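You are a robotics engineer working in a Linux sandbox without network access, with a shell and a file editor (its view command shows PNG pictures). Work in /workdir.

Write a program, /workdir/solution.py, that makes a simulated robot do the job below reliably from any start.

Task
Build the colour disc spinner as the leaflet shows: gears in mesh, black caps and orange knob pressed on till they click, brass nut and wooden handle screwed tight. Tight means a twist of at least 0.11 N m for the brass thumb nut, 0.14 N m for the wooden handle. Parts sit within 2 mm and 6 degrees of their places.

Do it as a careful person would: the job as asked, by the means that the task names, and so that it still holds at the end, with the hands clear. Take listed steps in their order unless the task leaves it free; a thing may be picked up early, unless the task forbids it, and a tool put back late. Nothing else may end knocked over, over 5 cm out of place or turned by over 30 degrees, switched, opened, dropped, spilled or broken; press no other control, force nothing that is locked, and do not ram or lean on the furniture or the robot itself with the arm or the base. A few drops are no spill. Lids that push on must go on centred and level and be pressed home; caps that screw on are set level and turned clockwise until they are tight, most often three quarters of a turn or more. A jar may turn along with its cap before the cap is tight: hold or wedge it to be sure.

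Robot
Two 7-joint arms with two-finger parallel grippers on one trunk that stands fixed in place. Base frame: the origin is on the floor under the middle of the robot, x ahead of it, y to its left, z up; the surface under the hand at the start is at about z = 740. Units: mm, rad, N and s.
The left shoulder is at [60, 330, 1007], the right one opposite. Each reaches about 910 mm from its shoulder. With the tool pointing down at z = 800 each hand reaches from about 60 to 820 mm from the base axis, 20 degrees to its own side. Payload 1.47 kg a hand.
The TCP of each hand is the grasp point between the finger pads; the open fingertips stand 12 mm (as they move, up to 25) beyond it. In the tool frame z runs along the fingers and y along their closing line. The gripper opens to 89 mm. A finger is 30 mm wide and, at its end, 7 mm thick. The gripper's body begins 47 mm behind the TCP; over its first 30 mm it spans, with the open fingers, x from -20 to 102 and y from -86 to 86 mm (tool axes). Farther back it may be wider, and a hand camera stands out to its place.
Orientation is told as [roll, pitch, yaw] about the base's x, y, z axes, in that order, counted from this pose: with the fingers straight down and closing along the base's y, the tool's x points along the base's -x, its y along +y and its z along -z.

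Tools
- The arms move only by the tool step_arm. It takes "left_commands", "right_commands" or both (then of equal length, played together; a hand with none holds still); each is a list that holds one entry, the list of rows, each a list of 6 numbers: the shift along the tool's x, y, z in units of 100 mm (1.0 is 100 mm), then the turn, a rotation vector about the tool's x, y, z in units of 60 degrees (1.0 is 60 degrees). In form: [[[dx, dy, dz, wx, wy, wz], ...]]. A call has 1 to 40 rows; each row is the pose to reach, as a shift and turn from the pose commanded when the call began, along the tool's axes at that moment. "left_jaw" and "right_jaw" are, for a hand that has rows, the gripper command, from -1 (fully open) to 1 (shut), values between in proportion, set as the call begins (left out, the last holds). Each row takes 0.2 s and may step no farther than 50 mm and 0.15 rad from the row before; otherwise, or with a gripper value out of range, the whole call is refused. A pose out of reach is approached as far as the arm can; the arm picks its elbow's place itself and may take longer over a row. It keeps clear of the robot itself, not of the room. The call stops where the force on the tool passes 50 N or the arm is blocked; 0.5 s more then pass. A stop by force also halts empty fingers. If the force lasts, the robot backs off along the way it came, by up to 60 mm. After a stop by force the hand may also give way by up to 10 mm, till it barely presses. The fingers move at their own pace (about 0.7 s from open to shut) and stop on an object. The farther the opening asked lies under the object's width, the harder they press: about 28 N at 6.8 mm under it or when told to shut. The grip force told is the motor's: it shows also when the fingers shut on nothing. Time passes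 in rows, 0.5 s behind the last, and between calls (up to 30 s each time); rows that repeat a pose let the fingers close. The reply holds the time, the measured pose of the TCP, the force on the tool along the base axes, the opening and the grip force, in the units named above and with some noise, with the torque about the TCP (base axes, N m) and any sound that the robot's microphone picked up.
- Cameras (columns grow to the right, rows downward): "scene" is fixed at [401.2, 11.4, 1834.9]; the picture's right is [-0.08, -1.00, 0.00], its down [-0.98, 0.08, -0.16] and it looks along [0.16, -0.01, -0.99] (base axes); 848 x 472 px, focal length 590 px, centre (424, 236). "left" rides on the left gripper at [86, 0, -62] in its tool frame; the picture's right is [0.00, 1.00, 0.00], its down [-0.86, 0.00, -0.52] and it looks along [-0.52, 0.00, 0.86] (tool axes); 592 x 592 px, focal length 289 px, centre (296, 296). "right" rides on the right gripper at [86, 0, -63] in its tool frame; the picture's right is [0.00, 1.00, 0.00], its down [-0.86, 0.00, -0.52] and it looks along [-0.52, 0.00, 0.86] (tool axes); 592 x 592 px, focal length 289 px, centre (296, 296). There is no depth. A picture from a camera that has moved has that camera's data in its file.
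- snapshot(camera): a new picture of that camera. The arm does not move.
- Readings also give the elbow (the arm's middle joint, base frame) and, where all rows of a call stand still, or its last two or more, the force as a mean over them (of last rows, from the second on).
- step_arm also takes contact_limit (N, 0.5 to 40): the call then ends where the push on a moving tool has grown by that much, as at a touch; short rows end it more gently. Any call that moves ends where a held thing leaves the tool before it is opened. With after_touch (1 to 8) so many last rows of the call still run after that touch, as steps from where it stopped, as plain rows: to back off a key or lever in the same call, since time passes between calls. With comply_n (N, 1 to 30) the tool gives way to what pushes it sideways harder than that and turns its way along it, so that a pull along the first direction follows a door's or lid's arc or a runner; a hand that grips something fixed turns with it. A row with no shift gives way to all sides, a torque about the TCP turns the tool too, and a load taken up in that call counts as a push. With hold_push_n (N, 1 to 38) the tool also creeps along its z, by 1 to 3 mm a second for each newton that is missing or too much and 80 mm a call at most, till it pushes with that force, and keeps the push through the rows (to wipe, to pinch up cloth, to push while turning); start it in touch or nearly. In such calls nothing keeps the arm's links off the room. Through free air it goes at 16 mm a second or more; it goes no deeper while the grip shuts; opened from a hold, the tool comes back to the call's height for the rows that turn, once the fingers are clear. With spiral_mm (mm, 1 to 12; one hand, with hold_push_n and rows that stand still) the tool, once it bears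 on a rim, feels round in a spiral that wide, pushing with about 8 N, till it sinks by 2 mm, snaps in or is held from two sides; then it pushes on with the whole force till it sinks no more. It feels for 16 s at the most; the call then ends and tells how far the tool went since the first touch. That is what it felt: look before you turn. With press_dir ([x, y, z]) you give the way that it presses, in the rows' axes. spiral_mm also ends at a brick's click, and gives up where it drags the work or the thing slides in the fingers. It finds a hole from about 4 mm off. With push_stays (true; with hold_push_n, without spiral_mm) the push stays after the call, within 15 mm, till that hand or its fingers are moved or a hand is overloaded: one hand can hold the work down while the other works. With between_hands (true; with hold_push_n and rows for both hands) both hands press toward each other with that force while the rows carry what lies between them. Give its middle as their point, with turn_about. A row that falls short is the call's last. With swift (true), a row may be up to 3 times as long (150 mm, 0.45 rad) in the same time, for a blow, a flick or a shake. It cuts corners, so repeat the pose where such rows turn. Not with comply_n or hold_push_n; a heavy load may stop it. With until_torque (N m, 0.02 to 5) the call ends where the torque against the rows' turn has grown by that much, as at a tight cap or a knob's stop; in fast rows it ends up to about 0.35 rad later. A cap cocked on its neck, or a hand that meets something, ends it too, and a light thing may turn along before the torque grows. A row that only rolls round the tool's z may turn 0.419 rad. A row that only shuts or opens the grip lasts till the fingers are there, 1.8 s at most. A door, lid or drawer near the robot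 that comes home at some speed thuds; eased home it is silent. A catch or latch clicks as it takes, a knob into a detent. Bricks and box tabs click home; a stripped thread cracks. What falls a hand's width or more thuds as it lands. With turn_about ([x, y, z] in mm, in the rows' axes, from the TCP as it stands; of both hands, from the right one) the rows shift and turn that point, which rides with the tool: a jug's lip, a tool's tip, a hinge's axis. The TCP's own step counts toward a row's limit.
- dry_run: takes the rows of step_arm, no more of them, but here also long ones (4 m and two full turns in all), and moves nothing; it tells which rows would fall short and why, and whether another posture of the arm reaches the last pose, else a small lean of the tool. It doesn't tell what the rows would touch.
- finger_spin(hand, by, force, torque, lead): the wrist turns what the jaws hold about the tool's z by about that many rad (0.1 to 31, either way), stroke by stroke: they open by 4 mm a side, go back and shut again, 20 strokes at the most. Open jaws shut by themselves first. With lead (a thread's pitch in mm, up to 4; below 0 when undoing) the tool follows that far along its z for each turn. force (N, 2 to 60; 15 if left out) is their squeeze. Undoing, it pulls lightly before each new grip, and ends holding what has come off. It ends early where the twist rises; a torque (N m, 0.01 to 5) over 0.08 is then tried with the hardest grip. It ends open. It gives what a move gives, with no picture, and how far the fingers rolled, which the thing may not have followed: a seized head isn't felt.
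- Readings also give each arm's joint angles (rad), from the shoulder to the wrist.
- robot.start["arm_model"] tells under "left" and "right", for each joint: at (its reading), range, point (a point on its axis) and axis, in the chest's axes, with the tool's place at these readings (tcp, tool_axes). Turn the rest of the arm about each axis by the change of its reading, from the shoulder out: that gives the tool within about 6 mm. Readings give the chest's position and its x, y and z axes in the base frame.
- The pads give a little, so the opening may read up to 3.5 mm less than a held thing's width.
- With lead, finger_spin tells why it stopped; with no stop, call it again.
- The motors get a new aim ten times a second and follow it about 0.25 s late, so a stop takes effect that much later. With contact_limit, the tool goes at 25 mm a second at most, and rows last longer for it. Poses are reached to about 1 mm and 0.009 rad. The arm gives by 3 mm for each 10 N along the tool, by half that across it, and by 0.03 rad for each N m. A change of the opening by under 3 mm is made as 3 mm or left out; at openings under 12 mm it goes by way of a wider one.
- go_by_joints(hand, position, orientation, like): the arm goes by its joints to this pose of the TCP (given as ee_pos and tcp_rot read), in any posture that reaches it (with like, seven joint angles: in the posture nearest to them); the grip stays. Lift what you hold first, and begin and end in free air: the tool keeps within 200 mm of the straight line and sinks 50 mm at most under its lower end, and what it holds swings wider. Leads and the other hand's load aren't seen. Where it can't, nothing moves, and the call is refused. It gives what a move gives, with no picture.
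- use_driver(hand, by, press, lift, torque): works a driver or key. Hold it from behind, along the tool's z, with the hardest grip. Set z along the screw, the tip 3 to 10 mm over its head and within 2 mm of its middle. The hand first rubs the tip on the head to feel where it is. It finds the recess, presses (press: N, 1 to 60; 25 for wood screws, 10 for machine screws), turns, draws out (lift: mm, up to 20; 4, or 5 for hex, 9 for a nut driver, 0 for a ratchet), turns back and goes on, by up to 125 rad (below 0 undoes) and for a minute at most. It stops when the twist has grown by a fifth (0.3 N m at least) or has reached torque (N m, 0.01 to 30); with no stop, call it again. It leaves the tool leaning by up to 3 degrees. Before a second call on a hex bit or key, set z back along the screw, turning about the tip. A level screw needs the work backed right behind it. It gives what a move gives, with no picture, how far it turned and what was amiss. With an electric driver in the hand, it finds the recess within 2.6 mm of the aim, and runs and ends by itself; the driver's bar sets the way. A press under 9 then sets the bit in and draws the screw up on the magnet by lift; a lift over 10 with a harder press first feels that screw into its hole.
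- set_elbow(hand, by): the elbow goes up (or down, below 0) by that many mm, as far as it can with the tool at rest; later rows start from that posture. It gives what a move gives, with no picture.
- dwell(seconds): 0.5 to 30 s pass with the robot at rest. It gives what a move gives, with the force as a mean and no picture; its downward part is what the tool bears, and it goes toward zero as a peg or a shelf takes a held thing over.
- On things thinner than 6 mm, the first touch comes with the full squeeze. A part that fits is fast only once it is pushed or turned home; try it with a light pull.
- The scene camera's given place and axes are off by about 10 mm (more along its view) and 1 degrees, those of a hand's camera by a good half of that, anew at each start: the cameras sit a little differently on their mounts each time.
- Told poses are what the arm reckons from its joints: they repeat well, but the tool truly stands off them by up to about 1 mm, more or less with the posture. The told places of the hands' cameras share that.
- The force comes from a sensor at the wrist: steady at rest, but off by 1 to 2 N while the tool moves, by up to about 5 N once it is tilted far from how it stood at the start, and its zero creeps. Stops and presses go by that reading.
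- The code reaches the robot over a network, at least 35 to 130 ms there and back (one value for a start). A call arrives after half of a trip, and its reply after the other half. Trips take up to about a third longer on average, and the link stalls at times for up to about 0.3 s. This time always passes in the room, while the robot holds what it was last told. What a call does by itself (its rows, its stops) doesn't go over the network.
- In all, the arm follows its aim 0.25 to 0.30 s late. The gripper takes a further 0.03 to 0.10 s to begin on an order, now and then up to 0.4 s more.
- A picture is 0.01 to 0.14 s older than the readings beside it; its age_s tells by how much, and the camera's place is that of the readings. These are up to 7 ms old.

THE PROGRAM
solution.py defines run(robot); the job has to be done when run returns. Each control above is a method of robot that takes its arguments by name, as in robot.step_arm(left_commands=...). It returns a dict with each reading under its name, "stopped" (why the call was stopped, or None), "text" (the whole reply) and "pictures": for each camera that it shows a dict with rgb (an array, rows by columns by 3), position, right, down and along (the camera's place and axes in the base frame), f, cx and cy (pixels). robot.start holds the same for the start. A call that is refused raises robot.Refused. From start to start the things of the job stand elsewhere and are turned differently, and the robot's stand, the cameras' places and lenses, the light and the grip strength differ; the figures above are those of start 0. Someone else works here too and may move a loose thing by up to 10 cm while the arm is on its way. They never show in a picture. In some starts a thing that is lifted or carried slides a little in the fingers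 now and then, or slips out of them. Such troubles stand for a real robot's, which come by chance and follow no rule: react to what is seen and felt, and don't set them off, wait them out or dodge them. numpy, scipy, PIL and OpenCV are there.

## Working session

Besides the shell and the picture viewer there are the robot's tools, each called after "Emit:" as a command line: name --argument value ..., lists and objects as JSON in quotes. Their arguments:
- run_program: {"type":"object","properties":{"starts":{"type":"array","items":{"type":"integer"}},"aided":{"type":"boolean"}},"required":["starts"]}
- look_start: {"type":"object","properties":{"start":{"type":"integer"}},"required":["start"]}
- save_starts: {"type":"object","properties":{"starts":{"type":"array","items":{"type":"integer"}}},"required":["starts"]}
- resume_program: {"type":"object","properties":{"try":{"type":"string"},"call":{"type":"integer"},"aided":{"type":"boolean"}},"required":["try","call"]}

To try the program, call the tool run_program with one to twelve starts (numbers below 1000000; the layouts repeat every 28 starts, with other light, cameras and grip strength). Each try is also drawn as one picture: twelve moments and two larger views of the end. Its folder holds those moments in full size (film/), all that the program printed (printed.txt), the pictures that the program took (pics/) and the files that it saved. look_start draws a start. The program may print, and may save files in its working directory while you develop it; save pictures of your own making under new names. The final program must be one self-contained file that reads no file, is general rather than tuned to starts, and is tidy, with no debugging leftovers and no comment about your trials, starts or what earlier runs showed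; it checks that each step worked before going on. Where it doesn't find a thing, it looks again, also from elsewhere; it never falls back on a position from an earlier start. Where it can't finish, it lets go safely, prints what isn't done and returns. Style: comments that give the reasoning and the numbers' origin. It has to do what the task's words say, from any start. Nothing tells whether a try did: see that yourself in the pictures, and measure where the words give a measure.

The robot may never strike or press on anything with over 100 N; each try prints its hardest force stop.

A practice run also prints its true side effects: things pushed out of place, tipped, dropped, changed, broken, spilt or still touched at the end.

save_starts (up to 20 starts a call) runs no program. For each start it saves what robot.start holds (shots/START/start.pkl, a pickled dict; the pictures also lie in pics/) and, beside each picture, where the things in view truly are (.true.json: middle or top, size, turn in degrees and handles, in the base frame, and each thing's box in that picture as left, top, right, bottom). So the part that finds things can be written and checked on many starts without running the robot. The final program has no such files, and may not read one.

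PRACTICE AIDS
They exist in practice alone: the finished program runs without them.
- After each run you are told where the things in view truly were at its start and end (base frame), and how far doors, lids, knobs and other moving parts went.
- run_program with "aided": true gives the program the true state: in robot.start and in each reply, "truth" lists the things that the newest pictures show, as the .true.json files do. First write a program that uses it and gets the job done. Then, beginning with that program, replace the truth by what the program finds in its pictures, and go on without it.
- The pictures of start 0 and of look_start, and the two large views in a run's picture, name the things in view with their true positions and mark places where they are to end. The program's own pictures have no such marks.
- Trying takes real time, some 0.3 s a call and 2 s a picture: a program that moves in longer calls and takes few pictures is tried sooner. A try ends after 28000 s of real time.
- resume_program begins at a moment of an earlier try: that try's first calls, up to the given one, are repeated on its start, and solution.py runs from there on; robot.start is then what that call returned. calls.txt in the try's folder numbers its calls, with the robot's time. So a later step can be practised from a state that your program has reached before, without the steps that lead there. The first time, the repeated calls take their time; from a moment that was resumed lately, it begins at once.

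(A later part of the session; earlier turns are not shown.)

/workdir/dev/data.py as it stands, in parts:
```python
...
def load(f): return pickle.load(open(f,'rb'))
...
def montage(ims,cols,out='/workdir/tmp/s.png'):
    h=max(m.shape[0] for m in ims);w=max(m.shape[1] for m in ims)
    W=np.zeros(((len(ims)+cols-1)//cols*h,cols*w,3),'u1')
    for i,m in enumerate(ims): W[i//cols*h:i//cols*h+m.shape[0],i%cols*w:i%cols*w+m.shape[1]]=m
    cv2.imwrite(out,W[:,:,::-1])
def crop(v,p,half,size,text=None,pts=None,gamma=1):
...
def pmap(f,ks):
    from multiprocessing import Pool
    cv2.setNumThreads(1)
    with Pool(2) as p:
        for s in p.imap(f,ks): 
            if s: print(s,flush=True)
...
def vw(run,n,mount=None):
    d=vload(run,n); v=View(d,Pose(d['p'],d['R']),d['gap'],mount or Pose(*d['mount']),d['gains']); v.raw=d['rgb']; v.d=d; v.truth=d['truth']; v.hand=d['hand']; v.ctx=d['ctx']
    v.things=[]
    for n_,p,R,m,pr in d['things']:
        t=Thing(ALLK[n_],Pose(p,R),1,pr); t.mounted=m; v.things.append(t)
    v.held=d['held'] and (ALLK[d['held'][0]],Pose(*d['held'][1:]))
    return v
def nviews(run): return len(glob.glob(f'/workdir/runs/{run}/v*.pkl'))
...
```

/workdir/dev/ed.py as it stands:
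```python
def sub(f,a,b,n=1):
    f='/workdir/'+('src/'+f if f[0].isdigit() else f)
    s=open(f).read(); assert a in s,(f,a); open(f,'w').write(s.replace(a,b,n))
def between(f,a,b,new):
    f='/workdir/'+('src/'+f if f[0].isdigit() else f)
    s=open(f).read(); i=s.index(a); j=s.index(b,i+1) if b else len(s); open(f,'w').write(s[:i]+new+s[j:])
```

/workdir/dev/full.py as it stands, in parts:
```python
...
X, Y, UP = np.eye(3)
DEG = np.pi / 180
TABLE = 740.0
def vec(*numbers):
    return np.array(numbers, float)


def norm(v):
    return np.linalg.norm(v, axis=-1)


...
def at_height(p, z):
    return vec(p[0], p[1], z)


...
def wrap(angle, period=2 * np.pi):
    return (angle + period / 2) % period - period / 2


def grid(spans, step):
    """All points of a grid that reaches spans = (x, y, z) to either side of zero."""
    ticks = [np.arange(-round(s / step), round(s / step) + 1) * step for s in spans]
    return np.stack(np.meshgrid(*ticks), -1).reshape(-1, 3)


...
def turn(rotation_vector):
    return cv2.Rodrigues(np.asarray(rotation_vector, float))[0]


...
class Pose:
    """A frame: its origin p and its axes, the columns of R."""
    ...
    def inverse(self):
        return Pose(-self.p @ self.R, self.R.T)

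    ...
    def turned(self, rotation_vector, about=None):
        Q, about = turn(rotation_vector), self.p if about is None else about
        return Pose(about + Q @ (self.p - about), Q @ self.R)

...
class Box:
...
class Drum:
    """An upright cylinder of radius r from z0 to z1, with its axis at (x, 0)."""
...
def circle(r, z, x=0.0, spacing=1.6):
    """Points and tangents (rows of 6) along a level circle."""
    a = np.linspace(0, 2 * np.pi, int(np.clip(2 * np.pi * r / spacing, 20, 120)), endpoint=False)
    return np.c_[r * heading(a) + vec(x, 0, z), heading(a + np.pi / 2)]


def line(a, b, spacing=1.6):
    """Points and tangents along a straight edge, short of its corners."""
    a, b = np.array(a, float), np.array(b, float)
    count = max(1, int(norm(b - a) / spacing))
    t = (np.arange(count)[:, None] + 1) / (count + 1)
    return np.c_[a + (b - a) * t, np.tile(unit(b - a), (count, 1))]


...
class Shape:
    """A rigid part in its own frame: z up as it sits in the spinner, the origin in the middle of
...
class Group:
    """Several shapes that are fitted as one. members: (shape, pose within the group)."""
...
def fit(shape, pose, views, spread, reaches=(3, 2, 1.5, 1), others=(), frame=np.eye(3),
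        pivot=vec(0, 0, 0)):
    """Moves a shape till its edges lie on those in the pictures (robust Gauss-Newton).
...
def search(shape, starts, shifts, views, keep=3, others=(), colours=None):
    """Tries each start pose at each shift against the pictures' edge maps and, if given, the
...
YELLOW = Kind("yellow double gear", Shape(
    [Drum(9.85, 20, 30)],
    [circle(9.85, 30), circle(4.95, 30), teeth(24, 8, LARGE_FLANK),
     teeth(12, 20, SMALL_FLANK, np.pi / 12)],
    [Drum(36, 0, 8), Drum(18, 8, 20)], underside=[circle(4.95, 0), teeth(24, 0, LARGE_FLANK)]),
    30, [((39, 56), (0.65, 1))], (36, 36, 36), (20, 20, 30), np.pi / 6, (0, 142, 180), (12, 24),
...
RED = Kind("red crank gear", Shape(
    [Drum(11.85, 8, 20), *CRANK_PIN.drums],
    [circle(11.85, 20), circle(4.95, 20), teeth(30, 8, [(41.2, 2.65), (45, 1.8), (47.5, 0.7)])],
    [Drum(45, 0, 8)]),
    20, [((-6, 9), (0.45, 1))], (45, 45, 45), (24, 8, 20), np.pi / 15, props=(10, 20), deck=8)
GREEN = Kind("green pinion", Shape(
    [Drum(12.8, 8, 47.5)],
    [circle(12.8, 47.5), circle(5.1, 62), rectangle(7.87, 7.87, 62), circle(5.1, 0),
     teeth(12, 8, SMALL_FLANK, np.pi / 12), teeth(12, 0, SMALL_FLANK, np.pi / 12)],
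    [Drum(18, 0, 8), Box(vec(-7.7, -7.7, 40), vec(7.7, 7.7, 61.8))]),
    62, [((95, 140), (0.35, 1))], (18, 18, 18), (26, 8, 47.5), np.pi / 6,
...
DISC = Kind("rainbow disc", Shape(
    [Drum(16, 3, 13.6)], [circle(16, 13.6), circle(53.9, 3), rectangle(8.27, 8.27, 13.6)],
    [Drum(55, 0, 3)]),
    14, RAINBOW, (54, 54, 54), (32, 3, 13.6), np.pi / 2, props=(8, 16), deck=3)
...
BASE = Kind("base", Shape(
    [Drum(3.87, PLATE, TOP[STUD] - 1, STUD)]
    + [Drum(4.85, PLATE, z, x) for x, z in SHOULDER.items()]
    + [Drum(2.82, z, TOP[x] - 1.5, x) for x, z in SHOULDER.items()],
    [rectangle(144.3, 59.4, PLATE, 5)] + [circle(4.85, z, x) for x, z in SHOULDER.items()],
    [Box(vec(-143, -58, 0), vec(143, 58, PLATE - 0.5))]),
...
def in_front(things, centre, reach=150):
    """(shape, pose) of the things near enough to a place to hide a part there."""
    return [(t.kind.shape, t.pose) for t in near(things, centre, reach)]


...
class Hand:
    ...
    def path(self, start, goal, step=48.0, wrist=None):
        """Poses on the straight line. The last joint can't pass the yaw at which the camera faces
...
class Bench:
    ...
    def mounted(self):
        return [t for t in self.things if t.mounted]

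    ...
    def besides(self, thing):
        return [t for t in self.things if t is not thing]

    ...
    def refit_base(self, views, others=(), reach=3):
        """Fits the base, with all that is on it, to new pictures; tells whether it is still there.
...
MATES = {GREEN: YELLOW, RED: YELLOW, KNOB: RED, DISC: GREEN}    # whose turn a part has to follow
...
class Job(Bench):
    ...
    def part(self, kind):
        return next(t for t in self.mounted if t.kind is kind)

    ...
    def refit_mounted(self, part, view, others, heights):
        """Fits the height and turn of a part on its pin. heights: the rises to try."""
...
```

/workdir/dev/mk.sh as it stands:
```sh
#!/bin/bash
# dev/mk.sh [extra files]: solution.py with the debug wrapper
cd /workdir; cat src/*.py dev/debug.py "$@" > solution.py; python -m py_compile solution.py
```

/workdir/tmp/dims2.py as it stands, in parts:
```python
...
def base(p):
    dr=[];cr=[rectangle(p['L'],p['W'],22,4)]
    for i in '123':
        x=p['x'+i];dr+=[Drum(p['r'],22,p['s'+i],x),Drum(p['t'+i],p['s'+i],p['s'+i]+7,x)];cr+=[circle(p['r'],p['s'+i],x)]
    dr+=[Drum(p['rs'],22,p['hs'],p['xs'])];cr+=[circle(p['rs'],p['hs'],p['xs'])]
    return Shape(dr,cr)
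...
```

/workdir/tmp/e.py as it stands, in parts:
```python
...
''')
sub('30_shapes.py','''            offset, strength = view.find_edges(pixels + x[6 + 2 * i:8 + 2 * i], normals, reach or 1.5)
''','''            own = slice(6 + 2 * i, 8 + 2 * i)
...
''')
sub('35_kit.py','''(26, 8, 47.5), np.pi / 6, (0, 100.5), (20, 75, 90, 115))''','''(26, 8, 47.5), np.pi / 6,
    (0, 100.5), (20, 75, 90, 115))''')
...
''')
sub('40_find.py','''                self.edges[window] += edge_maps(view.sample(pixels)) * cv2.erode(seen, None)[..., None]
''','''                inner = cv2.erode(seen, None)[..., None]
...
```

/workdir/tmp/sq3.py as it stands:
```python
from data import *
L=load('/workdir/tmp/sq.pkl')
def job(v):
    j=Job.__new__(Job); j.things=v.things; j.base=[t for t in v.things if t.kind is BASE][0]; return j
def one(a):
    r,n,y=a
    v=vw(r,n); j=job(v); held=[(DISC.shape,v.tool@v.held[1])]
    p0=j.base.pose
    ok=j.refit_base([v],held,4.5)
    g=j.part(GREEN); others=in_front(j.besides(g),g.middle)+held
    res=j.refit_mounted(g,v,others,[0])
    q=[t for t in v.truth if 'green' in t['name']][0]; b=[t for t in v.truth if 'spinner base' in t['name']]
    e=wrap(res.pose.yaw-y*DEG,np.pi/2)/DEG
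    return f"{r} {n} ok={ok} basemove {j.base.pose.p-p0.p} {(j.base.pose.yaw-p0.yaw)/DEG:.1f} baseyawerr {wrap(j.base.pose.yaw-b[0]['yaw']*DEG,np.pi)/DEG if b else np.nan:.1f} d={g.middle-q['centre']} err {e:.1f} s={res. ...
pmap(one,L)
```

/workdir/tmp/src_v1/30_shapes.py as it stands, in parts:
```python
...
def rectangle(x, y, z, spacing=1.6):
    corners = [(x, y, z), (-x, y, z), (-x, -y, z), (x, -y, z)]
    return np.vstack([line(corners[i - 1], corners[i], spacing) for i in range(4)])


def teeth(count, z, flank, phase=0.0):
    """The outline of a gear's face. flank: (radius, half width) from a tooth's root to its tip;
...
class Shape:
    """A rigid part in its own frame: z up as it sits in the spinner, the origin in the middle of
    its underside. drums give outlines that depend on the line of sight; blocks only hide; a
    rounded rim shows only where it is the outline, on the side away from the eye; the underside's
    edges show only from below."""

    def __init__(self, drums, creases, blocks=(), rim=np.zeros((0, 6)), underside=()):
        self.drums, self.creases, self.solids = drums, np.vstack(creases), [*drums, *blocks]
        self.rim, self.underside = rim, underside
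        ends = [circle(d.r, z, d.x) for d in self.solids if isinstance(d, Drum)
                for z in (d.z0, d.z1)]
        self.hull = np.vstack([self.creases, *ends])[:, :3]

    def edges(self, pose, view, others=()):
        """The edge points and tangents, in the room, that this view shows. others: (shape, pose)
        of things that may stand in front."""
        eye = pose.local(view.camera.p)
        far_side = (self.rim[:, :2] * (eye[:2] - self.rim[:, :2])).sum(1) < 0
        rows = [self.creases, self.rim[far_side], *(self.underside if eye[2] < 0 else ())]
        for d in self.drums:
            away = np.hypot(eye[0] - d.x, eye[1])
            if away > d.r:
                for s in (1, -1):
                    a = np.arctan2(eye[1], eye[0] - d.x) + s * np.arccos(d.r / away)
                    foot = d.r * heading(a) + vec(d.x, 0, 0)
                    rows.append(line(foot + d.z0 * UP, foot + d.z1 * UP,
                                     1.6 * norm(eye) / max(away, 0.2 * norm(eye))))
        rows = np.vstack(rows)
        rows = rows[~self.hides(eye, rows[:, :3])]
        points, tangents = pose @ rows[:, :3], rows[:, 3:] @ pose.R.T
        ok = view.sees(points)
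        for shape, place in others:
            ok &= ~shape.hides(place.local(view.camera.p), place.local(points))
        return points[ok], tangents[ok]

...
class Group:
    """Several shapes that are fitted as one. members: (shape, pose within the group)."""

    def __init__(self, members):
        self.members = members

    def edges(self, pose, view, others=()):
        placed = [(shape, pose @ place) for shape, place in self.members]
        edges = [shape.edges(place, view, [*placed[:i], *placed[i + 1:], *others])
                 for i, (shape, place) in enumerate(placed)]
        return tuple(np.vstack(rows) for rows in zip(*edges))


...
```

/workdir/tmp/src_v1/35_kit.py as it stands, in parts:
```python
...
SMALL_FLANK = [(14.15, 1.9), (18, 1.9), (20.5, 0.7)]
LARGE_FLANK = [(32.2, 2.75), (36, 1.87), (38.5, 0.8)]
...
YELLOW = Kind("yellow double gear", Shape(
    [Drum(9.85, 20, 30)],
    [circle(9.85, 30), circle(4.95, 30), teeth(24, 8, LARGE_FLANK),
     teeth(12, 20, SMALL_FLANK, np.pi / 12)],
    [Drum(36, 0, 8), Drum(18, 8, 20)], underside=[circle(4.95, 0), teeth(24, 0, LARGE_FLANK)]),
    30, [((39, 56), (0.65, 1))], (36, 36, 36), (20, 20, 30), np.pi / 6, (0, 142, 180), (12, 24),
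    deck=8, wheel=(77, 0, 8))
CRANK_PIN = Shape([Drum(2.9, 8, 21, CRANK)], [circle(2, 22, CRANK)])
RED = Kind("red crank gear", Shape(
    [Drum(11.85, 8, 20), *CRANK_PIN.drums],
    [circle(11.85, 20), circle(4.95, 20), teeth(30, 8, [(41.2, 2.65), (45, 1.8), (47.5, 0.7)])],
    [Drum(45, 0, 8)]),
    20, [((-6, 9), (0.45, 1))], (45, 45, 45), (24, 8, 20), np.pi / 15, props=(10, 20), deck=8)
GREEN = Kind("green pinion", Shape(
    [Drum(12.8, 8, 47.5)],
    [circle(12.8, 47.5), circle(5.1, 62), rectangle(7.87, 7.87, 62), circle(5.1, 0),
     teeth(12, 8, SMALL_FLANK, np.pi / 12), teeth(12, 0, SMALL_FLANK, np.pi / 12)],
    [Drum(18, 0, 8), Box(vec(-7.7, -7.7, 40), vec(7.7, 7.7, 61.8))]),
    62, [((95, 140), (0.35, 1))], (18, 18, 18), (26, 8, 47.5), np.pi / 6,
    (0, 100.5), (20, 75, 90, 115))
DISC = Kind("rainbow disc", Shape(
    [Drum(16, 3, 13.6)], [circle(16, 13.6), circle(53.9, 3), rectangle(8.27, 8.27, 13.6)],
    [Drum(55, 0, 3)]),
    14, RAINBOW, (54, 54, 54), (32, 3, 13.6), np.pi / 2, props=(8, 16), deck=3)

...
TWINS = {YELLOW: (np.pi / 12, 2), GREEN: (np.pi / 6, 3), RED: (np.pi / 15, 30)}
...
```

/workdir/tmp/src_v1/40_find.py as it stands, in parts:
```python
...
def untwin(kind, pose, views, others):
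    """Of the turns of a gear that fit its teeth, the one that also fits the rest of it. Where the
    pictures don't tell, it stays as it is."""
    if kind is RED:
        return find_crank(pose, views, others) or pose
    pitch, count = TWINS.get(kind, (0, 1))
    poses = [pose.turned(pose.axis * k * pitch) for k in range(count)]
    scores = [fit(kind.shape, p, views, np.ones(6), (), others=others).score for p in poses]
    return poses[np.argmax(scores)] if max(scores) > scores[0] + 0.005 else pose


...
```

```bash
cd /workdir; cat > tmp/bf.py <<'E'
from data import *
import copy
F='/workdir/tmp/bf.pkl'
if not os.path.exists(F):
    out=[]
    for r in sorted(os.path.basename(x) for x in glob.glob('/workdir/runs/02[12347]_start*')):
        for n in range(nviews(r)):
            try: d=load(f'/workdir/runs/{r}/v{n:03d}.pkl')
            except Exception: continue
            if d['ctx'] in('aim_at','confirm') and d['truth'] and any(t[3] and t[0]==YELLOW.name for t in d['things']) and any('spinner base' in t['name'] for t in d['truth']):
                out.append((r,n))
    pickle.dump(out,open(F,'wb'))
L=load(F)
def job(v):
    j=Job.__new__(Job); j.things=copy.copy(v.things); j.base=[t for t in v.things if t.kind is BASE][0]; return j
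ROUND={YELLOW:Shape([Drum(9.85,20,30)],[circle(9.85,30),circle(4.95,30)],YELLOW.shape.solids[1:]),
 RED:Shape([Drum(11.85,8,20)],[circle(11.85,20),circle(4.95,20)],RED.shape.solids[1:]),
 GREEN:Shape([Drum(12.8,8,47.5)],[circle(12.8,47.5),circle(5.1,62)],GREEN.shape.solids[1:]),
 DISC:Shape([Drum(16,3,13.6)],[circle(16,13.6),circle(53.9,3)],DISC.shape.solids[1:])}
def rb(j,views,others,reach,shapes):
    group=Group([(shapes.get(t.kind,t.kind.shape),j.base.pose.inverse()@t.pose) for t in [j.base]+j.mounted])
    pose=Pose(at_height(j.base.pose.p,TABLE),turn(UP*j.base.pose.yaw))
    starts=[pose.turned(UP*a) for a in np.arange(-reach,reach+1,1.5)/150]
    pose=search(group,starts,grid((reach,reach,0),1),views,1,others)[0]
    return fit(group,pose,views,[3,3,0.4,1e-4,1e-4,0.05],others=others)
def one(a):
    r,n=a
    v=vw(r,n); j=job(v); held=[(v.held[0].shape,v.tool@v.held[1])] if v.held else []
    b=[t for t in v.truth if 'spinner base' in t['name']][0]
    row=[]
    for shapes in({},ROUND):
        res=rb(j,[v],held,4.5 if v.ctx=='aim_at' else 9,shapes)
        row.append([wrap(res.pose.yaw-b['yaw']*DEG,np.pi)/DEG,*(res.pose.p-b['centre'])[:2],res.score])
    return (r,n,v.ctx,v.held and v.held[0].name,np.array(row))
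if __name__=='__main__':
    from multiprocessing import Pool
    cv2.setNumThreads(1)
    with Pool(2) as p: R=p.map(one,L,8)
    pickle.dump(R,open('/workdir/tmp/bfr.pkl','wb'))
    A=np.array([x[4] for x in R]); print(len(A))
    for k in(0,1):
        print('yaw',np.percentile(abs(A[:,k,0]),[50,90,97,99,100]),'xy',np.percentile(norm(A[:,k,1:3]),[50,90,97,99,100]),'score',np.percentile(A[:,k,3],[0,1,3,10,50]))
    for x in R:
        if (abs(x[4][:,0])>0.9).any() or (x[4][:,3]<0.3).any() or norm(x[4][0,1:3]-x[4][1,1:3])>1.2: print(*x[:4],x[4][0],x[4][1])
E
time dev/py tmp/bf.py
```

```text
457
yaw [0.26 0.56 0.91 1.64 2.04] xy [0.82 1.61 2.14 2.46 7.29] score [0.16 0.31 0.37 0.45 0.65]
yaw [0.26 0.52 0.63 0.68 5.19] xy [0.79 1.62 1.96 2.2  7.74] score [0.18 0.5  0.52 0.57 0.63]
022_start13 89 confirm None [ 1.85  0.62 -0.15  0.54] [-0.26 -0.47 -0.23  0.59]
022_start13 142 confirm None [-0.9  -1.68 -0.03  0.36] [ 0.27 -0.12  0.11  0.5 ]
022_start21 85 aim_at rainbow disc [ 0.38 -0.02  1.38  0.36] [ 0.37 -0.1  -0.37  0.59]
023_start23 106 confirm None [0.29 0.19 0.73 0.55] [0.18 0.72 2.1  0.57]
023_start27 105 confirm None [1.36 1.05 1.22 0.4 ] [0.64 0.17 0.72 0.6 ]
023_start38 72 confirm None [-2.04 -1.71  0.54  0.55] [ 0.22 -0.51  0.7   0.64]
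023_start38 74 confirm None [-1.64 -1.12  0.51  0.48] [ 0.33 -0.06  0.28  0.6 ]
023_start62 85 confirm None [ 0.17 -0.31 -0.03  0.62] [-0.01  0.25  1.63  0.57]
023_start62 90 confirm None [-0.95 -2.47  0.18  0.38] [ 0.48 -0.46  0.23  0.55]
024_start1 119 aim_at green pinion [ 1.91 -6.35 -3.57  0.16] [ 5.19 -6.46 -4.27  0.18]
024_start1 230 aim_at rainbow disc [-0.48 -2.44  0.51  0.36] [ 0.18 -1.05  0.45  0.57]
024_start1 252 aim_at brass nut [1.52 1.57 1.46 0.41] [0.51 0.04 1.54 0.57]
024_start3 228 aim_at rainbow disc [ 1.18 -0.04  3.8   0.3 ] [-0.11 -0.82  1.3   0.68]
024_start9 93 aim_at red crank gear [-0.51  0.22 -0.61  0.27] [ 0.24 -1.44 -0.78  0.63]
024_start9 160 aim_at rainbow disc [ 1.26 -0.85  2.24  0.36] [ 0.37 -0.41  1.87  0.61]
027_start112 137 confirm None [-0.84  0.3  -0.82  0.31] [-0.51  0.41  1.43  0.58]
027_start117 52 confirm None [1.25 1.02 0.57 0.43] [ 0.03 -0.4   0.61  0.66]
027_start117 56 aim_at green pinion [ 1.12 -0.44  0.24  0.66] [-0.05 -1.04  0.34  0.64]
027_start122 54 confirm None [1.86 1.08 0.48 0.55] [-0.02  0.3   0.41  0.5 ]
027_start134 113 aim_at rainbow disc [ 1.65 -1.2   0.83  0.28] [-0.18 -0.88  0.63  0.48]
027_start134 117 aim_at rainbow disc [-1.04  0.21  1.78  0.25] [ 0.09 -0.44  1.96  0.45]
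027_start134 118 aim_at rainbow disc [-0.34  0.68  2.03  0.35] [-0.29  0.7   0.24  0.54]
real	1m22.592s
user	2m38.854s
sys	0m2.584s
```

```bash
cd /workdir; cp -r src tmp/src_v2; cat > tmp/e1.py <<'E'
from ed import *
sub('30_shapes.py','''    rounded rim shows only where it is the outline, on the side away from the eye; the underside's
    edges show only from below."""

    def __init__(self, drums, creases, blocks=(), rim=np.zeros((0, 6)), underside=()):
        self.drums, self.creases, self.solids = drums, np.vstack(creases), [*drums, *blocks]
        self.rim, self.underside = rim, underside
''','''    rounded rim shows only where it is the outline, on the side away from the eye; the underside's
    edges show only from below; keyed edges are those that go round when a wheel turns."""

    def __init__(self, drums, creases, blocks=(), rim=np.zeros((0, 6)), underside=(), keyed=()):
        self.drums, self.creases, self.solids = drums, np.vstack(creases), [*drums, *blocks]
        self.rim, self.underside, self.keyed = rim, underside, keyed
''')
sub('30_shapes.py','np.vstack([self.creases, *ends])','np.vstack([self.creases, *keyed, *ends])')
sub('30_shapes.py','''    def edges(self, pose, view, others=()):
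        """The edge''','''    def edges(self, pose, view, others=(), keyed=True):
        """The edge''')
sub('30_shapes.py','''        rows = [self.creases, self.rim[far_side], *(self.underside if eye[2] < 0 else ())]
''','''        rows = [self.creases, self.rim[far_side], *(self.keyed if keyed else ()),
                *(self.underside if eye[2] < 0 else ())]
''')
sub('30_shapes.py','''    """Several shapes that are fitted as one. members: (shape, pose within the group)."""''','''    """Several shapes that are fitted as one. members: (shape, pose within the group). Wheels turn
    a little whenever one of them is touched, so their keyed edges are left out."""''')
sub('30_shapes.py','[*placed[:i], *placed[i + 1:], *others])','[*placed[:i], *placed[i + 1:], *others], keyed=False)')
sub('35_kit.py','''    [Drum(9.85, 20, 30)],
    [circle(9.85, 30), circle(4.95, 30), teeth(24, 8, LARGE_FLANK),
     teeth(12, 20, SMALL_FLANK, np.pi / 12)],
    [Drum(36, 0, 8), Drum(18, 8, 20)], underside=[circle(4.95, 0), teeth(24, 0, LARGE_FLANK)]),
''','''    [Drum(9.85, 20, 30)], [circle(9.85, 30), circle(4.95, 30)], [Drum(36, 0, 8), Drum(18, 8, 20)],
    underside=[circle(4.95, 0), teeth(24, 0, LARGE_FLANK)],
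    keyed=[teeth(24, 8, LARGE_FLANK), teeth(12, 20, SMALL_FLANK, np.pi / 12)]),
''')
sub('35_kit.py','''    [Drum(11.85, 8, 20), *CRANK_PIN.drums],
    [circle(11.85, 20), circle(4.95, 20), teeth(30, 8, [(41.2, 2.65), (45, 1.8), (47.5, 0.7)])],
    [Drum(45, 0, 8)]),
''','''    [Drum(11.85, 8, 20), *CRANK_PIN.drums], [circle(11.85, 20), circle(4.95, 20)], [Drum(45, 0, 8)],
    keyed=[teeth(30, 8, [(41.2, 2.65), (45, 1.8), (47.5, 0.7)])]),
''')
sub('35_kit.py','''    [Drum(12.8, 8, 47.5)],
    [circle(12.8, 47.5), circle(5.1, 62), rectangle(7.87, 7.87, 62), circle(5.1, 0),
     teeth(12, 8, SMALL_FLANK, np.pi / 12), teeth(12, 0, SMALL_FLANK, np.pi / 12)],
    [Drum(18, 0, 8), Box(vec(-7.7, -7.7, 40), vec(7.7, 7.7, 61.8))]),
''','''    [Drum(12.8, 8, 47.5)], [circle(12.8, 47.5), circle(5.1, 62), circle(5.1, 0)],
    [Drum(18, 0, 8), Box(vec(-7.7, -7.7, 40), vec(7.7, 7.7, 61.8))],
    keyed=[rectangle(7.87, 7.87, 62), *(teeth(12, z, SMALL_FLANK, np.pi / 12) for z in (8, 0))]),
''')
sub('35_kit.py','''    [Drum(16, 3, 13.6)], [circle(16, 13.6), circle(53.9, 3), rectangle(8.27, 8.27, 13.6)],
    [Drum(55, 0, 3)]),
''','''    [Drum(16, 3, 13.6)], [circle(16, 13.6), circle(53.9, 3)], [Drum(55, 0, 3)],
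    keyed=[rectangle(8.27, 8.27, 13.6)]),
''')
E
dev/py tmp/e1.py; grep -n "creases" src/*.py; dev/mk.sh; dev/py tmp/sq3.py | awk '{print $1,$2,$(NF-3),$(NF-2),$(NF-1),$NF}' | column -c 200
```

```text
src/30_shapes.py:45:    def __init__(self, drums, creases, blocks=(), rim=np.zeros((0, 6)), underside=(), keyed=()):
src/30_shapes.py:46:        self.drums, self.creases, self.solids = drums, np.vstack(creases), [*drums, *blocks]
src/30_shapes.py:50:        self.hull = np.vstack([self.creases, *keyed, *ends])[:, :3]
src/30_shapes.py:57:        rows = [self.creases, self.rim[far_side], *(self.keyed if keyed else ()),
src/35_kit.py:34:    creases = [circle(r, z) for r in (9.87, 5.0) for z in (0, height)]
src/35_kit.py:35:    return Kind(name, Shape([Drum(9.87, 0, height)], creases), height, [colour], (10, 10, 10),
src/35_kit.py:41:    creases = [circle(r, 0), circle(bore, 0), circle(r - bevel, height)]
src/35_kit.py:42:    shape = Shape([Drum(r, 0, height - bevel)], creases, [Drum(r - bevel, 1, height)],bash: column: command not found
```

```bash
cd /workdir; dev/py tmp/sq3.py | sed -E 's/ok=.*err (-?[0-9.]+) s=/ \1 /' | paste - - - 
```

```text
020_start0 143  0.3 0.64	020_start11 96  -0.5 0.55	020_start8 110  1.2 0.51
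021_start10 94  -0.5 0.68	021_start19 115  0.8 0.56	021_start2 139  0.3 0.60
021_start2 156  0.7 0.62	021_start22 126  0.4 0.59	021_start25 85  0.3 0.63
021_start5 88  0.2 0.57	021_start7 186  0.0 0.63	022_start13 132  -0.2 0.66
022_start15 147  0.1 0.58	022_start16 108  -0.3 0.58	022_start17 96  -0.2 0.65
022_start18 93  -0.1 0.59	022_start20 134  0.5 0.62	022_start21 85  0.8 0.56
022_start4 176  -0.4 0.53	022_start6 112  1.0 0.59	023_start23 105  0.7 0.64
023_start26 78  0.5 0.64	023_start27 99  0.0 0.68	023_start38 95  0.1 0.65
023_start44 119  0.7 0.64	023_start62 84  0.2 0.54	024_start1 230  -0.2 0.68
024_start3 228  -0.4 0.67	024_start9 160  -0.6 0.61	026_start11 82  -0.1 0.57
027_start112 130  1.1 0.68	027_start112 131  0.5 0.63	027_start114 111  0.6 0.53
027_start117 97  0.6 0.58	027_start119 135  0.3 0.63	027_start120 94  0.2 0.65
027_start122 114  0.4 0.55	027_start126 91  0.3 0.63	027_start131 157  -0.1 0.60
027_start134 112  0.6 0.52	027_start134 113  0.5 0.54	027_start134 117  0.5 0.59
027_start134 118  29.0 0.47 <<<<		
```

```bash
cd /workdir; cat > tmp/sq4.py <<'E'
from data import *
L=load('/workdir/tmp/sq.pkl')
def job(v):
    j=Job.__new__(Job); j.things=v.things; j.base=[t for t in v.things if t.kind is BASE][0]; return j
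K0=list(GREEN.shape.keyed)
posts=[line((sx*7.87,sy*7.87,47.5),(sx*7.87,sy*7.87,62),2.5) for sx in(1,-1) for sy in(1,-1)]
VAR=[K0,K0+[rectangle(7.87,7.87,47.5)],K0+[rectangle(7.87,7.87,47.5)]+posts,K0+[rectangle(8,8,48)]]
def one(a):
    r,n,y=a
    v=vw(r,n); j=job(v); held=[(DISC.shape,v.tool@v.held[1])]
    j.refit_base([v],held,4.5)
    g=j.part(GREEN); others=in_front(j.besides(g),g.middle)+held
    s=f'{r} {n}'; out=[]
    for K in VAR:
        GREEN.shape.keyed=K
        res=j.refit_mounted(g,v,others,[0])
        e=wrap(res.pose.yaw-y*DEG,np.pi/2)
        P=res.pose.turned(-UP*round(e/(np.pi/6))*np.pi/6)
        sc=[fit(GREEN.shape,P.turned(UP*k*np.pi/6),[v],np.ones(6),(),others=others).score for k in range(3)]
        s+=f" | {e/DEG:5.1f} s={res.score:.2f} m={sc[0]-max(sc[1:]):.3f}"
    return s
pmap(one,L)
E
dev/py tmp/sq4.py
```

```text
020_start0 143 |   0.3 s=0.64 m=0.087 |   0.3 s=0.65 m=0.116 |   0.3 s=0.65 m=0.124 |   0.2 s=0.66 m=0.133
020_start11 96 |  -0.5 s=0.55 m=0.034 |  -0.4 s=0.52 m=0.054 |  -0.4 s=0.50 m=0.073 |  -0.4 s=0.52 m=0.062
020_start8 110 |   1.2 s=0.51 m=0.039 |   1.2 s=0.51 m=0.052 |   1.1 s=0.51 m=0.067 |   1.3 s=0.52 m=0.056
021_start10 94 |  -0.5 s=0.68 m=0.085 |  -0.4 s=0.69 m=0.117 |  -0.5 s=0.69 m=0.130 |  -0.5 s=0.70 m=0.121
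021_start19 115 |   0.8 s=0.56 m=0.050 |   0.7 s=0.59 m=0.087 |   0.8 s=0.58 m=0.102 |   0.7 s=0.60 m=0.090
021_start2 139 |   0.3 s=0.60 m=0.071 |   0.4 s=0.58 m=0.096 |   0.5 s=0.60 m=0.126 |   0.5 s=0.59 m=0.109
021_start2 156 |   0.7 s=0.62 m=0.058 |   0.6 s=0.64 m=0.078 |   0.5 s=0.62 m=0.101 |   0.5 s=0.64 m=0.093
021_start22 126 |   0.4 s=0.59 m=0.069 |   0.4 s=0.60 m=0.100 |   0.4 s=0.60 m=0.111 |   0.4 s=0.61 m=0.105
021_start25 85 |   0.3 s=0.63 m=0.071 |   0.4 s=0.65 m=0.126 |   0.3 s=0.66 m=0.145 |   0.3 s=0.66 m=0.128
021_start5 88 |   0.2 s=0.57 m=0.061 |   0.1 s=0.57 m=0.077 |   0.2 s=0.57 m=0.107 |   0.1 s=0.58 m=0.091
021_start7 186 |   0.0 s=0.63 m=0.063 |   0.1 s=0.63 m=0.089 |  -0.0 s=0.63 m=0.109 |  -0.0 s=0.64 m=0.102
022_start13 132 |  -0.2 s=0.66 m=0.084 |  -0.1 s=0.67 m=0.126 |  -0.1 s=0.68 m=0.165 |  -0.2 s=0.67 m=0.131
022_start15 147 |   0.1 s=0.58 m=0.021 |   0.2 s=0.56 m=0.028 |   0.1 s=0.56 m=0.069 |   0.1 s=0.56 m=0.022
022_start16 108 |  -0.3 s=0.58 m=0.058 |  -0.3 s=0.56 m=0.055 |  -0.3 s=0.57 m=0.061 |  -0.3 s=0.58 m=0.066
022_start17 96 |  -0.2 s=0.65 m=0.065 |  -0.2 s=0.65 m=0.088 |  -0.2 s=0.65 m=0.104 |  -0.2 s=0.66 m=0.098
022_start18 93 |  -0.1 s=0.59 m=0.043 |  -0.2 s=0.60 m=0.057 |  -0.1 s=0.63 m=0.119 |  -0.2 s=0.61 m=0.079
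022_start20 134 |   0.5 s=0.62 m=0.062 |   0.4 s=0.63 m=0.099 |   0.4 s=0.62 m=0.097 |   0.5 s=0.64 m=0.102
022_start21 85 |   0.8 s=0.56 m=0.049 |   0.9 s=0.54 m=0.037 |   1.0 s=0.55 m=0.075 |   0.9 s=0.54 m=0.039
022_start4 176 |  -0.4 s=0.53 m=0.027 |  -0.4 s=0.50 m=0.046 |  -0.4 s=0.48 m=0.053 |  -0.4 s=0.50 m=0.041
022_start6 112 |   1.0 s=0.59 m=0.061 |   1.1 s=0.61 m=0.114 |   1.1 s=0.61 m=0.131 |   1.0 s=0.61 m=0.121
023_start23 105 |   0.7 s=0.64 m=0.097 |   0.7 s=0.65 m=0.115 |   0.7 s=0.66 m=0.145 |   0.7 s=0.65 m=0.121
023_start26 78 |   0.5 s=0.64 m=0.073 |   0.6 s=0.62 m=0.080 |   0.5 s=0.63 m=0.110 |   0.6 s=0.62 m=0.094
023_start27 99 |   0.0 s=0.68 m=0.105 |   0.1 s=0.68 m=0.126 |  -0.0 s=0.68 m=0.165 |   0.1 s=0.68 m=0.139
023_start38 95 |   0.1 s=0.65 m=0.077 |   0.1 s=0.64 m=0.087 |   0.2 s=0.66 m=0.115 |   0.1 s=0.65 m=0.102
023_start44 119 |   0.7 s=0.64 m=0.108 |   0.8 s=0.63 m=0.123 |   0.8 s=0.64 m=0.137 |   0.7 s=0.64 m=0.132
023_start62 84 |   0.2 s=0.54 m=0.055 |   0.0 s=0.51 m=0.070 |   0.4 s=0.58 m=0.080 |   0.2 s=0.52 m=0.084
024_start1 230 |  -0.2 s=0.68 m=0.069 |  -0.2 s=0.69 m=0.099 |  -0.3 s=0.69 m=0.130 |  -0.2 s=0.70 m=0.106
024_start3 228 |  -0.4 s=0.67 m=0.078 |  -0.3 s=0.68 m=0.121 |  -0.4 s=0.70 m=0.164 |  -0.3 s=0.67 m=0.113
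024_start9 160 |  -0.6 s=0.61 m=0.031 |  -0.6 s=0.59 m=0.064 |  -0.5 s=0.57 m=0.090 |  -0.6 s=0.58 m=0.074
026_start11 82 |  -0.1 s=0.57 m=0.037 |  -0.1 s=0.55 m=0.045 |  -0.1 s=0.52 m=0.062 |  -0.1 s=0.54 m=0.061
027_start112 130 |   1.1 s=0.68 m=0.078 |   1.1 s=0.69 m=0.122 |   1.1 s=0.70 m=0.156 |   1.1 s=0.70 m=0.130
027_start112 131 |   0.5 s=0.63 m=0.031 |   0.5 s=0.64 m=0.059 |   0.6 s=0.64 m=0.091 |   0.5 s=0.64 m=0.073
027_start114 111 |   0.6 s=0.53 m=0.075 |   0.5 s=0.50 m=0.101 |   0.5 s=0.48 m=0.128 |   0.6 s=0.51 m=0.106
027_start117 97 |   0.6 s=0.58 m=0.039 |   0.6 s=0.60 m=0.069 |   0.6 s=0.61 m=0.110 |   0.6 s=0.60 m=0.082
027_start119 135 |   0.3 s=0.63 m=0.066 |   0.5 s=0.59 m=0.069 |   0.4 s=0.58 m=0.070 |   0.4 s=0.61 m=0.082
027_start120 94 |   0.2 s=0.65 m=0.078 |   0.3 s=0.66 m=0.104 |   0.2 s=0.65 m=0.111 |   0.4 s=0.65 m=0.096
027_start122 114 |   0.4 s=0.55 m=0.084 |   0.5 s=0.55 m=0.108 |   0.4 s=0.55 m=0.130 |   0.4 s=0.56 m=0.105
027_start126 91 |   0.3 s=0.63 m=0.060 |   0.2 s=0.65 m=0.082 |   0.2 s=0.65 m=0.112 |   0.3 s=0.64 m=0.089
027_start131 157 |  -0.1 s=0.60 m=0.027 |  -0.1 s=0.61 m=0.066 |  -0.0 s=0.62 m=0.107 |  -0.1 s=0.61 m=0.077
027_start134 112 |   0.6 s=0.52 m=0.045 |   0.5 s=0.49 m=0.046 |   0.6 s=0.47 m=0.078 |   0.5 s=0.51 m=0.058
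027_start134 113 |   0.5 s=0.54 m=0.027 |   0.4 s=0.51 m=0.053 |   0.5 s=0.50 m=0.057 |   0.5 s=0.50 m=0.055
027_start134 117 |   0.5 s=0.59 m=0.096 |   0.5 s=0.60 m=0.121 |   0.6 s=0.57 m=0.122 |   0.5 s=0.60 m=0.129
027_start134 118 |  29.0 s=0.47 m=-0.015 |  28.3 s=0.42 m=-0.021 |  28.3 s=0.41 m=-0.026 |  28.2 s=0.41 m=-0.018
```

```bash
cd /workdir; grep -E "refit_mounted green|catches|view 11[2-9]" runs/027_start134/log.txt | cut -c1-200; cat > tmp/sq5.py <<'E'
from data import *
exec(open('/workdir/tmp/sq4.py').read().split('def one')[0])
v=vw('027_start134',118); j=job(v); held=[(DISC.shape,v.tool@v.held[1])]
print(j.base.pose.p,j.base.pose.yaw/DEG,j.refit_base([v],held,4.5),j.base.pose.p,j.base.pose.yaw/DEG,[t for t in v.truth if 'green' in t['name'] or 'spinner base' in t['name']])
g=j.part(GREEN); others=in_front(j.besides(g),g.middle)+held
GREEN.shape.keyed=VAR[2]
res=j.refit_mounted(g,v,others,[0]); print(res.pose.p-g.pose.p)
ims=[crop(v,g.pose@(UP*50),55,440)]
for k in range(3):
    P=res.pose.turned(UP*k*np.pi/6); ims.append(crop(v,g.pose@(UP*50),55,440,f'{P.yaw/DEG:.0f}',[(GREEN.shape.edges(P,v,others)[0],(255,0,255))]))
montage(ims,4)
E
dev/py tmp/sq5.py
```

```text
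[ 575.7 #253]   -> refit_mounted green pinion d=[-0.07 -0.05  0.8 ] yaw -39.1->21.6 s=0.56 | true d=[-0.43  1.03 -0.43] tilt 0 yaw -128.0 foot 772.0 cpu 0.1
[ 883.2 #414]       view 112 aim_at
[ 883.2 #414]   -> refit_mounted green pinion d=[ 0.03 -0.54  0.  ] yaw 21.6->84.5 s=0.34 | true d=[-1.3   0.78 -0.44] tilt 0 yaw -123.0 foot 772.0 cpu 0.1
[ 907.4 #425]   !! slide_on it catches 14 mm over its place
[ 912.5 #428]       view 113 aim_at
[ 912.5 #428]   -> refit_mounted green pinion d=[ 0.01 -0.1  -0.  ] yaw 84.6->84.6 s=0.34 | true d=[-0.86  1.06 -0.48] tilt 0 yaw -120.0 foot 772.0 cpu 0.1
[ 935.0 #439]   !! slide_on it catches 14 mm over its place
[ 950.5 #446]       view 114 inspect
[ 955.5 #448]       view 115 inspect
[ 960.6 #450]       view 116 take
[ 974.0 #456]       view 117 aim_at
[ 974.0 #456]   -> refit_mounted green pinion d=[ 0.06 -0.03 -0.  ] yaw 84.0->85.0 s=0.29 | true d=[1.62 1.75 0.36] tilt 0 yaw -116.0 foot 772.0 cpu 0.1
[ 996.7 #467]   !! slide_on it catches 15 mm over its place
[1005.6 #471]       view 118 aim_at
[1005.6 #471]   -> refit_mounted green pinion d=[-0.19 -0.   -0.  ] yaw 85.3->67.1 s=0.58 | true d=[ 0.39 -0.26 -0.05] tilt 0 yaw -114.0 foot 772.0 cpu 0.1
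[1036.6 #484]       view 119 confirm
[385.61   2.57 740.35] 89.35343200000463 True [385.7   -0.76 739.08] 89.70826791551174 [{'name': 'spinner base', 'centre': [385.0, -1.0, 793.0], 'size': [290.0, 120.0, 106.0], 'yaw': 90.0, 'tilt': 0, 'foot_top_z': [740.0, 846.0]}, {'name': 'green pinion', 'centre': [386.0, 82.0, 803.0], 'size': [40.0, 40.0, 62.0], 'yaw': -114.0, 'tilt': 0, 'foot_top_z': [772.0, 834.0]}]
[-0.18  0.24 -0.01]
```

View /workdir/tmp/s.png

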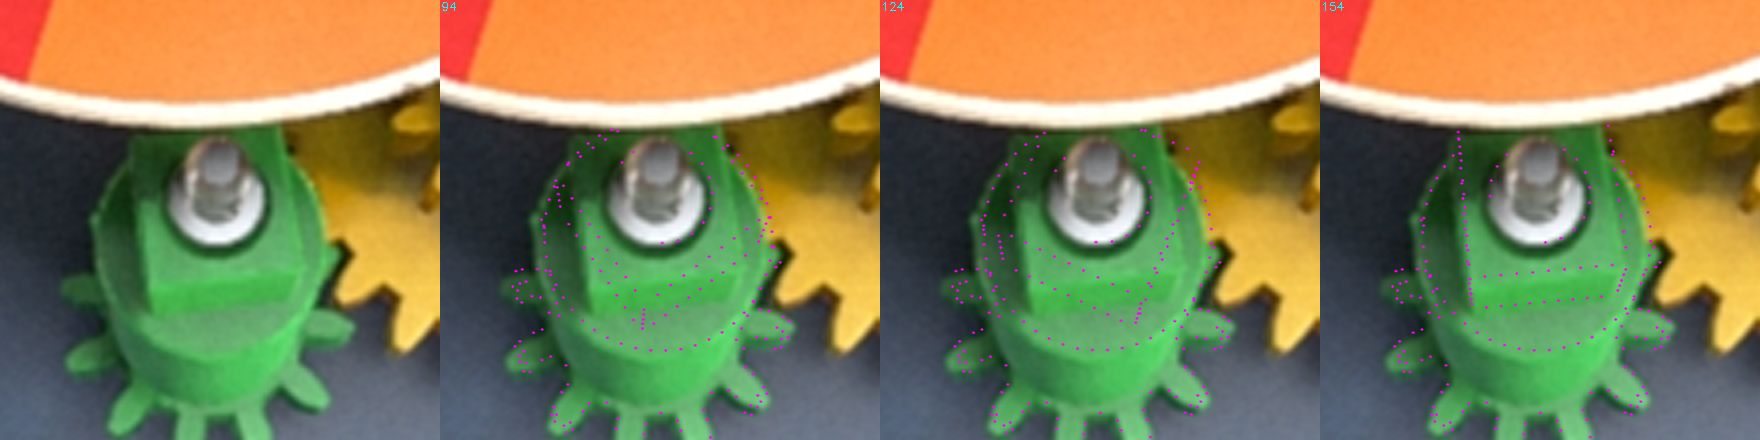

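```bash
cd /workdir; cat > tmp/e2.py <<'E'
from ed import *
sub('40_find.py','''    scores = [fit(kind.shape, p, views, np.ones(6), (), others=others).score for p in poses]
''','''    spread = [1, 1, 1, 0.005, 0.005, 0.005]
    scores = [fit(kind.shape, p, views, spread, (3, 2, 1), others).score for p in poses]
''')
sub('35_kit.py','''    keyed=[rectangle(7.87, 7.87, 62), *(teeth(12, z, SMALL_FLANK, np.pi / 12) for z in (8, 0))]),
''','''    keyed=[*(teeth(12, z, SMALL_FLANK, np.pi / 12) for z in (8, 0)),
           *(rectangle(7.87, 7.87, z) for z in (62, 47.5)),
           *(line((x, y, 47.5), (x, y, 62), 2.5) for x, y in product((-7.87, 7.87), repeat=2))]),
''')
E
dev/py tmp/e2.py; dev/mk.sh; cat > tmp/sq6.py <<'E'
from data import *
L=load('/workdir/tmp/bf.pkl')
def job(v):
    j=Job.__new__(Job); j.things=v.things; j.base=[t for t in v.things if t.kind is BASE][0]; return j
def one(a):
    r,n=a
    v=vw(r,n); j=job(v); held=[(v.held[0].shape,v.tool@v.held[1])] if v.held else []
    if v.held:
        if v.held[0] not in MATES: return
        kind=MATES[v.held[0]]
    else: kind=j.mounted[-1].kind
    if kind not in(YELLOW,GREEN): return
    q=[t for t in v.truth if kind.name in t['name']]
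    if not q: return
    j.refit_base([v],held,4.5)
    g=j.part(kind); others=in_front(j.besides(g),g.middle)+held
    res=j.refit_mounted(g,v,others,[0] if held else np.arange(-1,20))
    pitch,count=TWINS[kind]
    e=wrap(res.pose.yaw-q[0]['yaw']*DEG,pitch*count)
    P=res.pose.turned(-UP*round(e/pitch)*pitch)
    sc=[fit(kind.shape,P.turned(UP*k*pitch),[v],[1,1,1,.005,.005,.005],(3,2,1),others).score for k in range(count)]
    s0=[fit(kind.shape,P.turned(UP*k*pitch),[v],np.ones(6),(),others).score for k in range(count)]
    return (r,n,v.ctx,kind.name,e/DEG,res.score,sc[0]-max(sc[1:]),s0[0]-max(s0[1:]),res.pose.p[2]-g.pose.p[2])
from multiprocessing import Pool
cv2.setNumThreads(1)
with Pool(2) as p: R=[x for x in p.map(one,L,8) if x]
for k in(YELLOW.name,GREEN.name):
    for c in('aim_at','confirm'):
        A=np.array([x[4:] for x in R if x[3]==k and x[2]==c]); print(k,c,len(A),'err',np.percentile(abs(A[:,0]),[50,90,100]),'s',np.percentile(A[:,1],[0,10,50]),'m',np.percentile(A[:,2]*100,[0,5,10,50]),'m0',np.percentile(A[:,3]*100,[0,5,10,50]),'dz',np.percentile(A[:,4],[0,10,50,90,100]))
for x in R:
    if abs(x[4])>2.5 or x[6]<0.015: print(*x[:4],np.array(x[4:]))
E
dev/py tmp/sq6.py
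```

```text
yellow double gear aim_at 74 err [0.22 0.47 5.22] s [0.12 0.75 0.84] m [ 0.73  7.59  8.62 12.74] m0 [ 1.36  8.2   8.92 12.36] dz [-0.05 -0.03  0.01  0.02  0.05]
yellow double gear confirm 37 err [0.18 0.42 0.53] s [0.77 0.79 0.84] m [6.31 7.19 7.52 9.44] m0 [5.89 7.23 7.45 9.53] dz [-0.63 -0.22  0.24  0.66  1.05]
green pinion aim_at 39 err [0.44 0.8  1.22] s [0.43 0.5  0.62] m [ 3.35  6.27  7.46 10.81] m0 [-0.16  5.63  6.78 11.04] dz [-0.01 -0.01 -0.    0.01  0.01]
green pinion confirm 48 err [0.3  0.55 0.68] s [0.45 0.51 0.58] m [1.94 3.87 5.09 8.  ] m0 [4.19 5.01 5.91 8.11] dz [-0.72  0.34  1.21  1.71  2.38]
024_start1 119 aim_at yellow double gear [5.22 0.12 0.01 0.01 0.  ]
```

```bash
cd /workdir; sed -i 's/\*(rectangle(7.87, 7.87, z) for z in (62, 47.5)),/*(rectangle(7.9, 7.9, z) for z in (62, 48)),/; s/line((x, y, 47.5), (x, y, 62), 2.5) for x, y in product((-7.87, 7.87), repeat=2)/line((x, y, 48), (x, y, 62), 2.5) for x, y in product((-7.9, 7.9), repeat=2)/' src/35_kit.py; dev/mk.sh; dev/py tmp/sq6.py; grep -n "stretch\|strain" src/*.py; grep -h "meet the robot" runs/0[12]*/log.txt | cut -c1-260 | sort | uniq | head -20
```

```text
yellow double gear aim_at 74 err [0.22 0.47 5.22] s [0.12 0.75 0.84] m [ 0.73  7.59  8.62 12.74] m0 [ 1.36  8.2   8.92 12.36] dz [-0.05 -0.03  0.01  0.02  0.05]
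yellow double gear confirm 37 err [0.18 0.42 0.53] s [0.77 0.79 0.84] m [6.31 7.19 7.52 9.44] m0 [5.89 7.23 7.45 9.53] dz [-0.63 -0.22  0.24  0.66  1.05]
green pinion aim_at 39 err [0.43 0.79 1.26] s [0.43 0.49 0.61] m [ 2.25  5.32  6.99 10.16] m0 [-0.82  5.54  6.3  10.71] dz [-0.01 -0.01 -0.    0.01  0.01]
green pinion confirm 48 err [0.24 0.58 0.79] s [0.42 0.5  0.57] m [1.55 2.54 3.52 6.86] m0 [3.27 3.72 4.33 7.26] dz [-0.81  0.28  1.15  1.7   2.35]
024_start1 119 aim_at yellow double gear [5.22 0.12 0.01 0.01 0.  ]
src/50_hand.py:104:    def strain(self, pose):
src/50_hand.py:112:        """The elbow's place shifts the last joint by up to 20 degrees, less at a stretch."""
src/50_hand.py:113:        stretch, roll = self.strain(pose)
src/50_hand.py:114:        return stretch < 641 and roll < (165 if stretch > 600 else 155) * DEG
src/55_room.py:75:        if (all(hand.strain(p)[0] < max(644, hand.strain(start)[0] + 1) for p in fine)
src/60_grasp.py:155:            total = cost + 0.4 * (5 - room) ** 2 + max(hand.strain(pose)[1] - 120 * DEG, 0)
src/80_job.py:111:                    - hand.strain(pose)[0] / 50 - hand.strain(pose)[1]
src/80_job.py:297:                    - hand.strain(pose)[1] - 2 * repeats(pose, self.failed)
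[ 914.8 #427]       step r 26  [ 350.2 -316.8  807.4] [-30.9  -0.8 102.4] gap 29.6 F [-0.2 -0.7 -0.5] q [-0.9 -0.2  0.4  3.2 -1.1 -0.5  2. ] E [-302. 1303.]  ["right hand out of reach, approached as far as the arm can: row 15 (row 15: the arm would meet the ro
```

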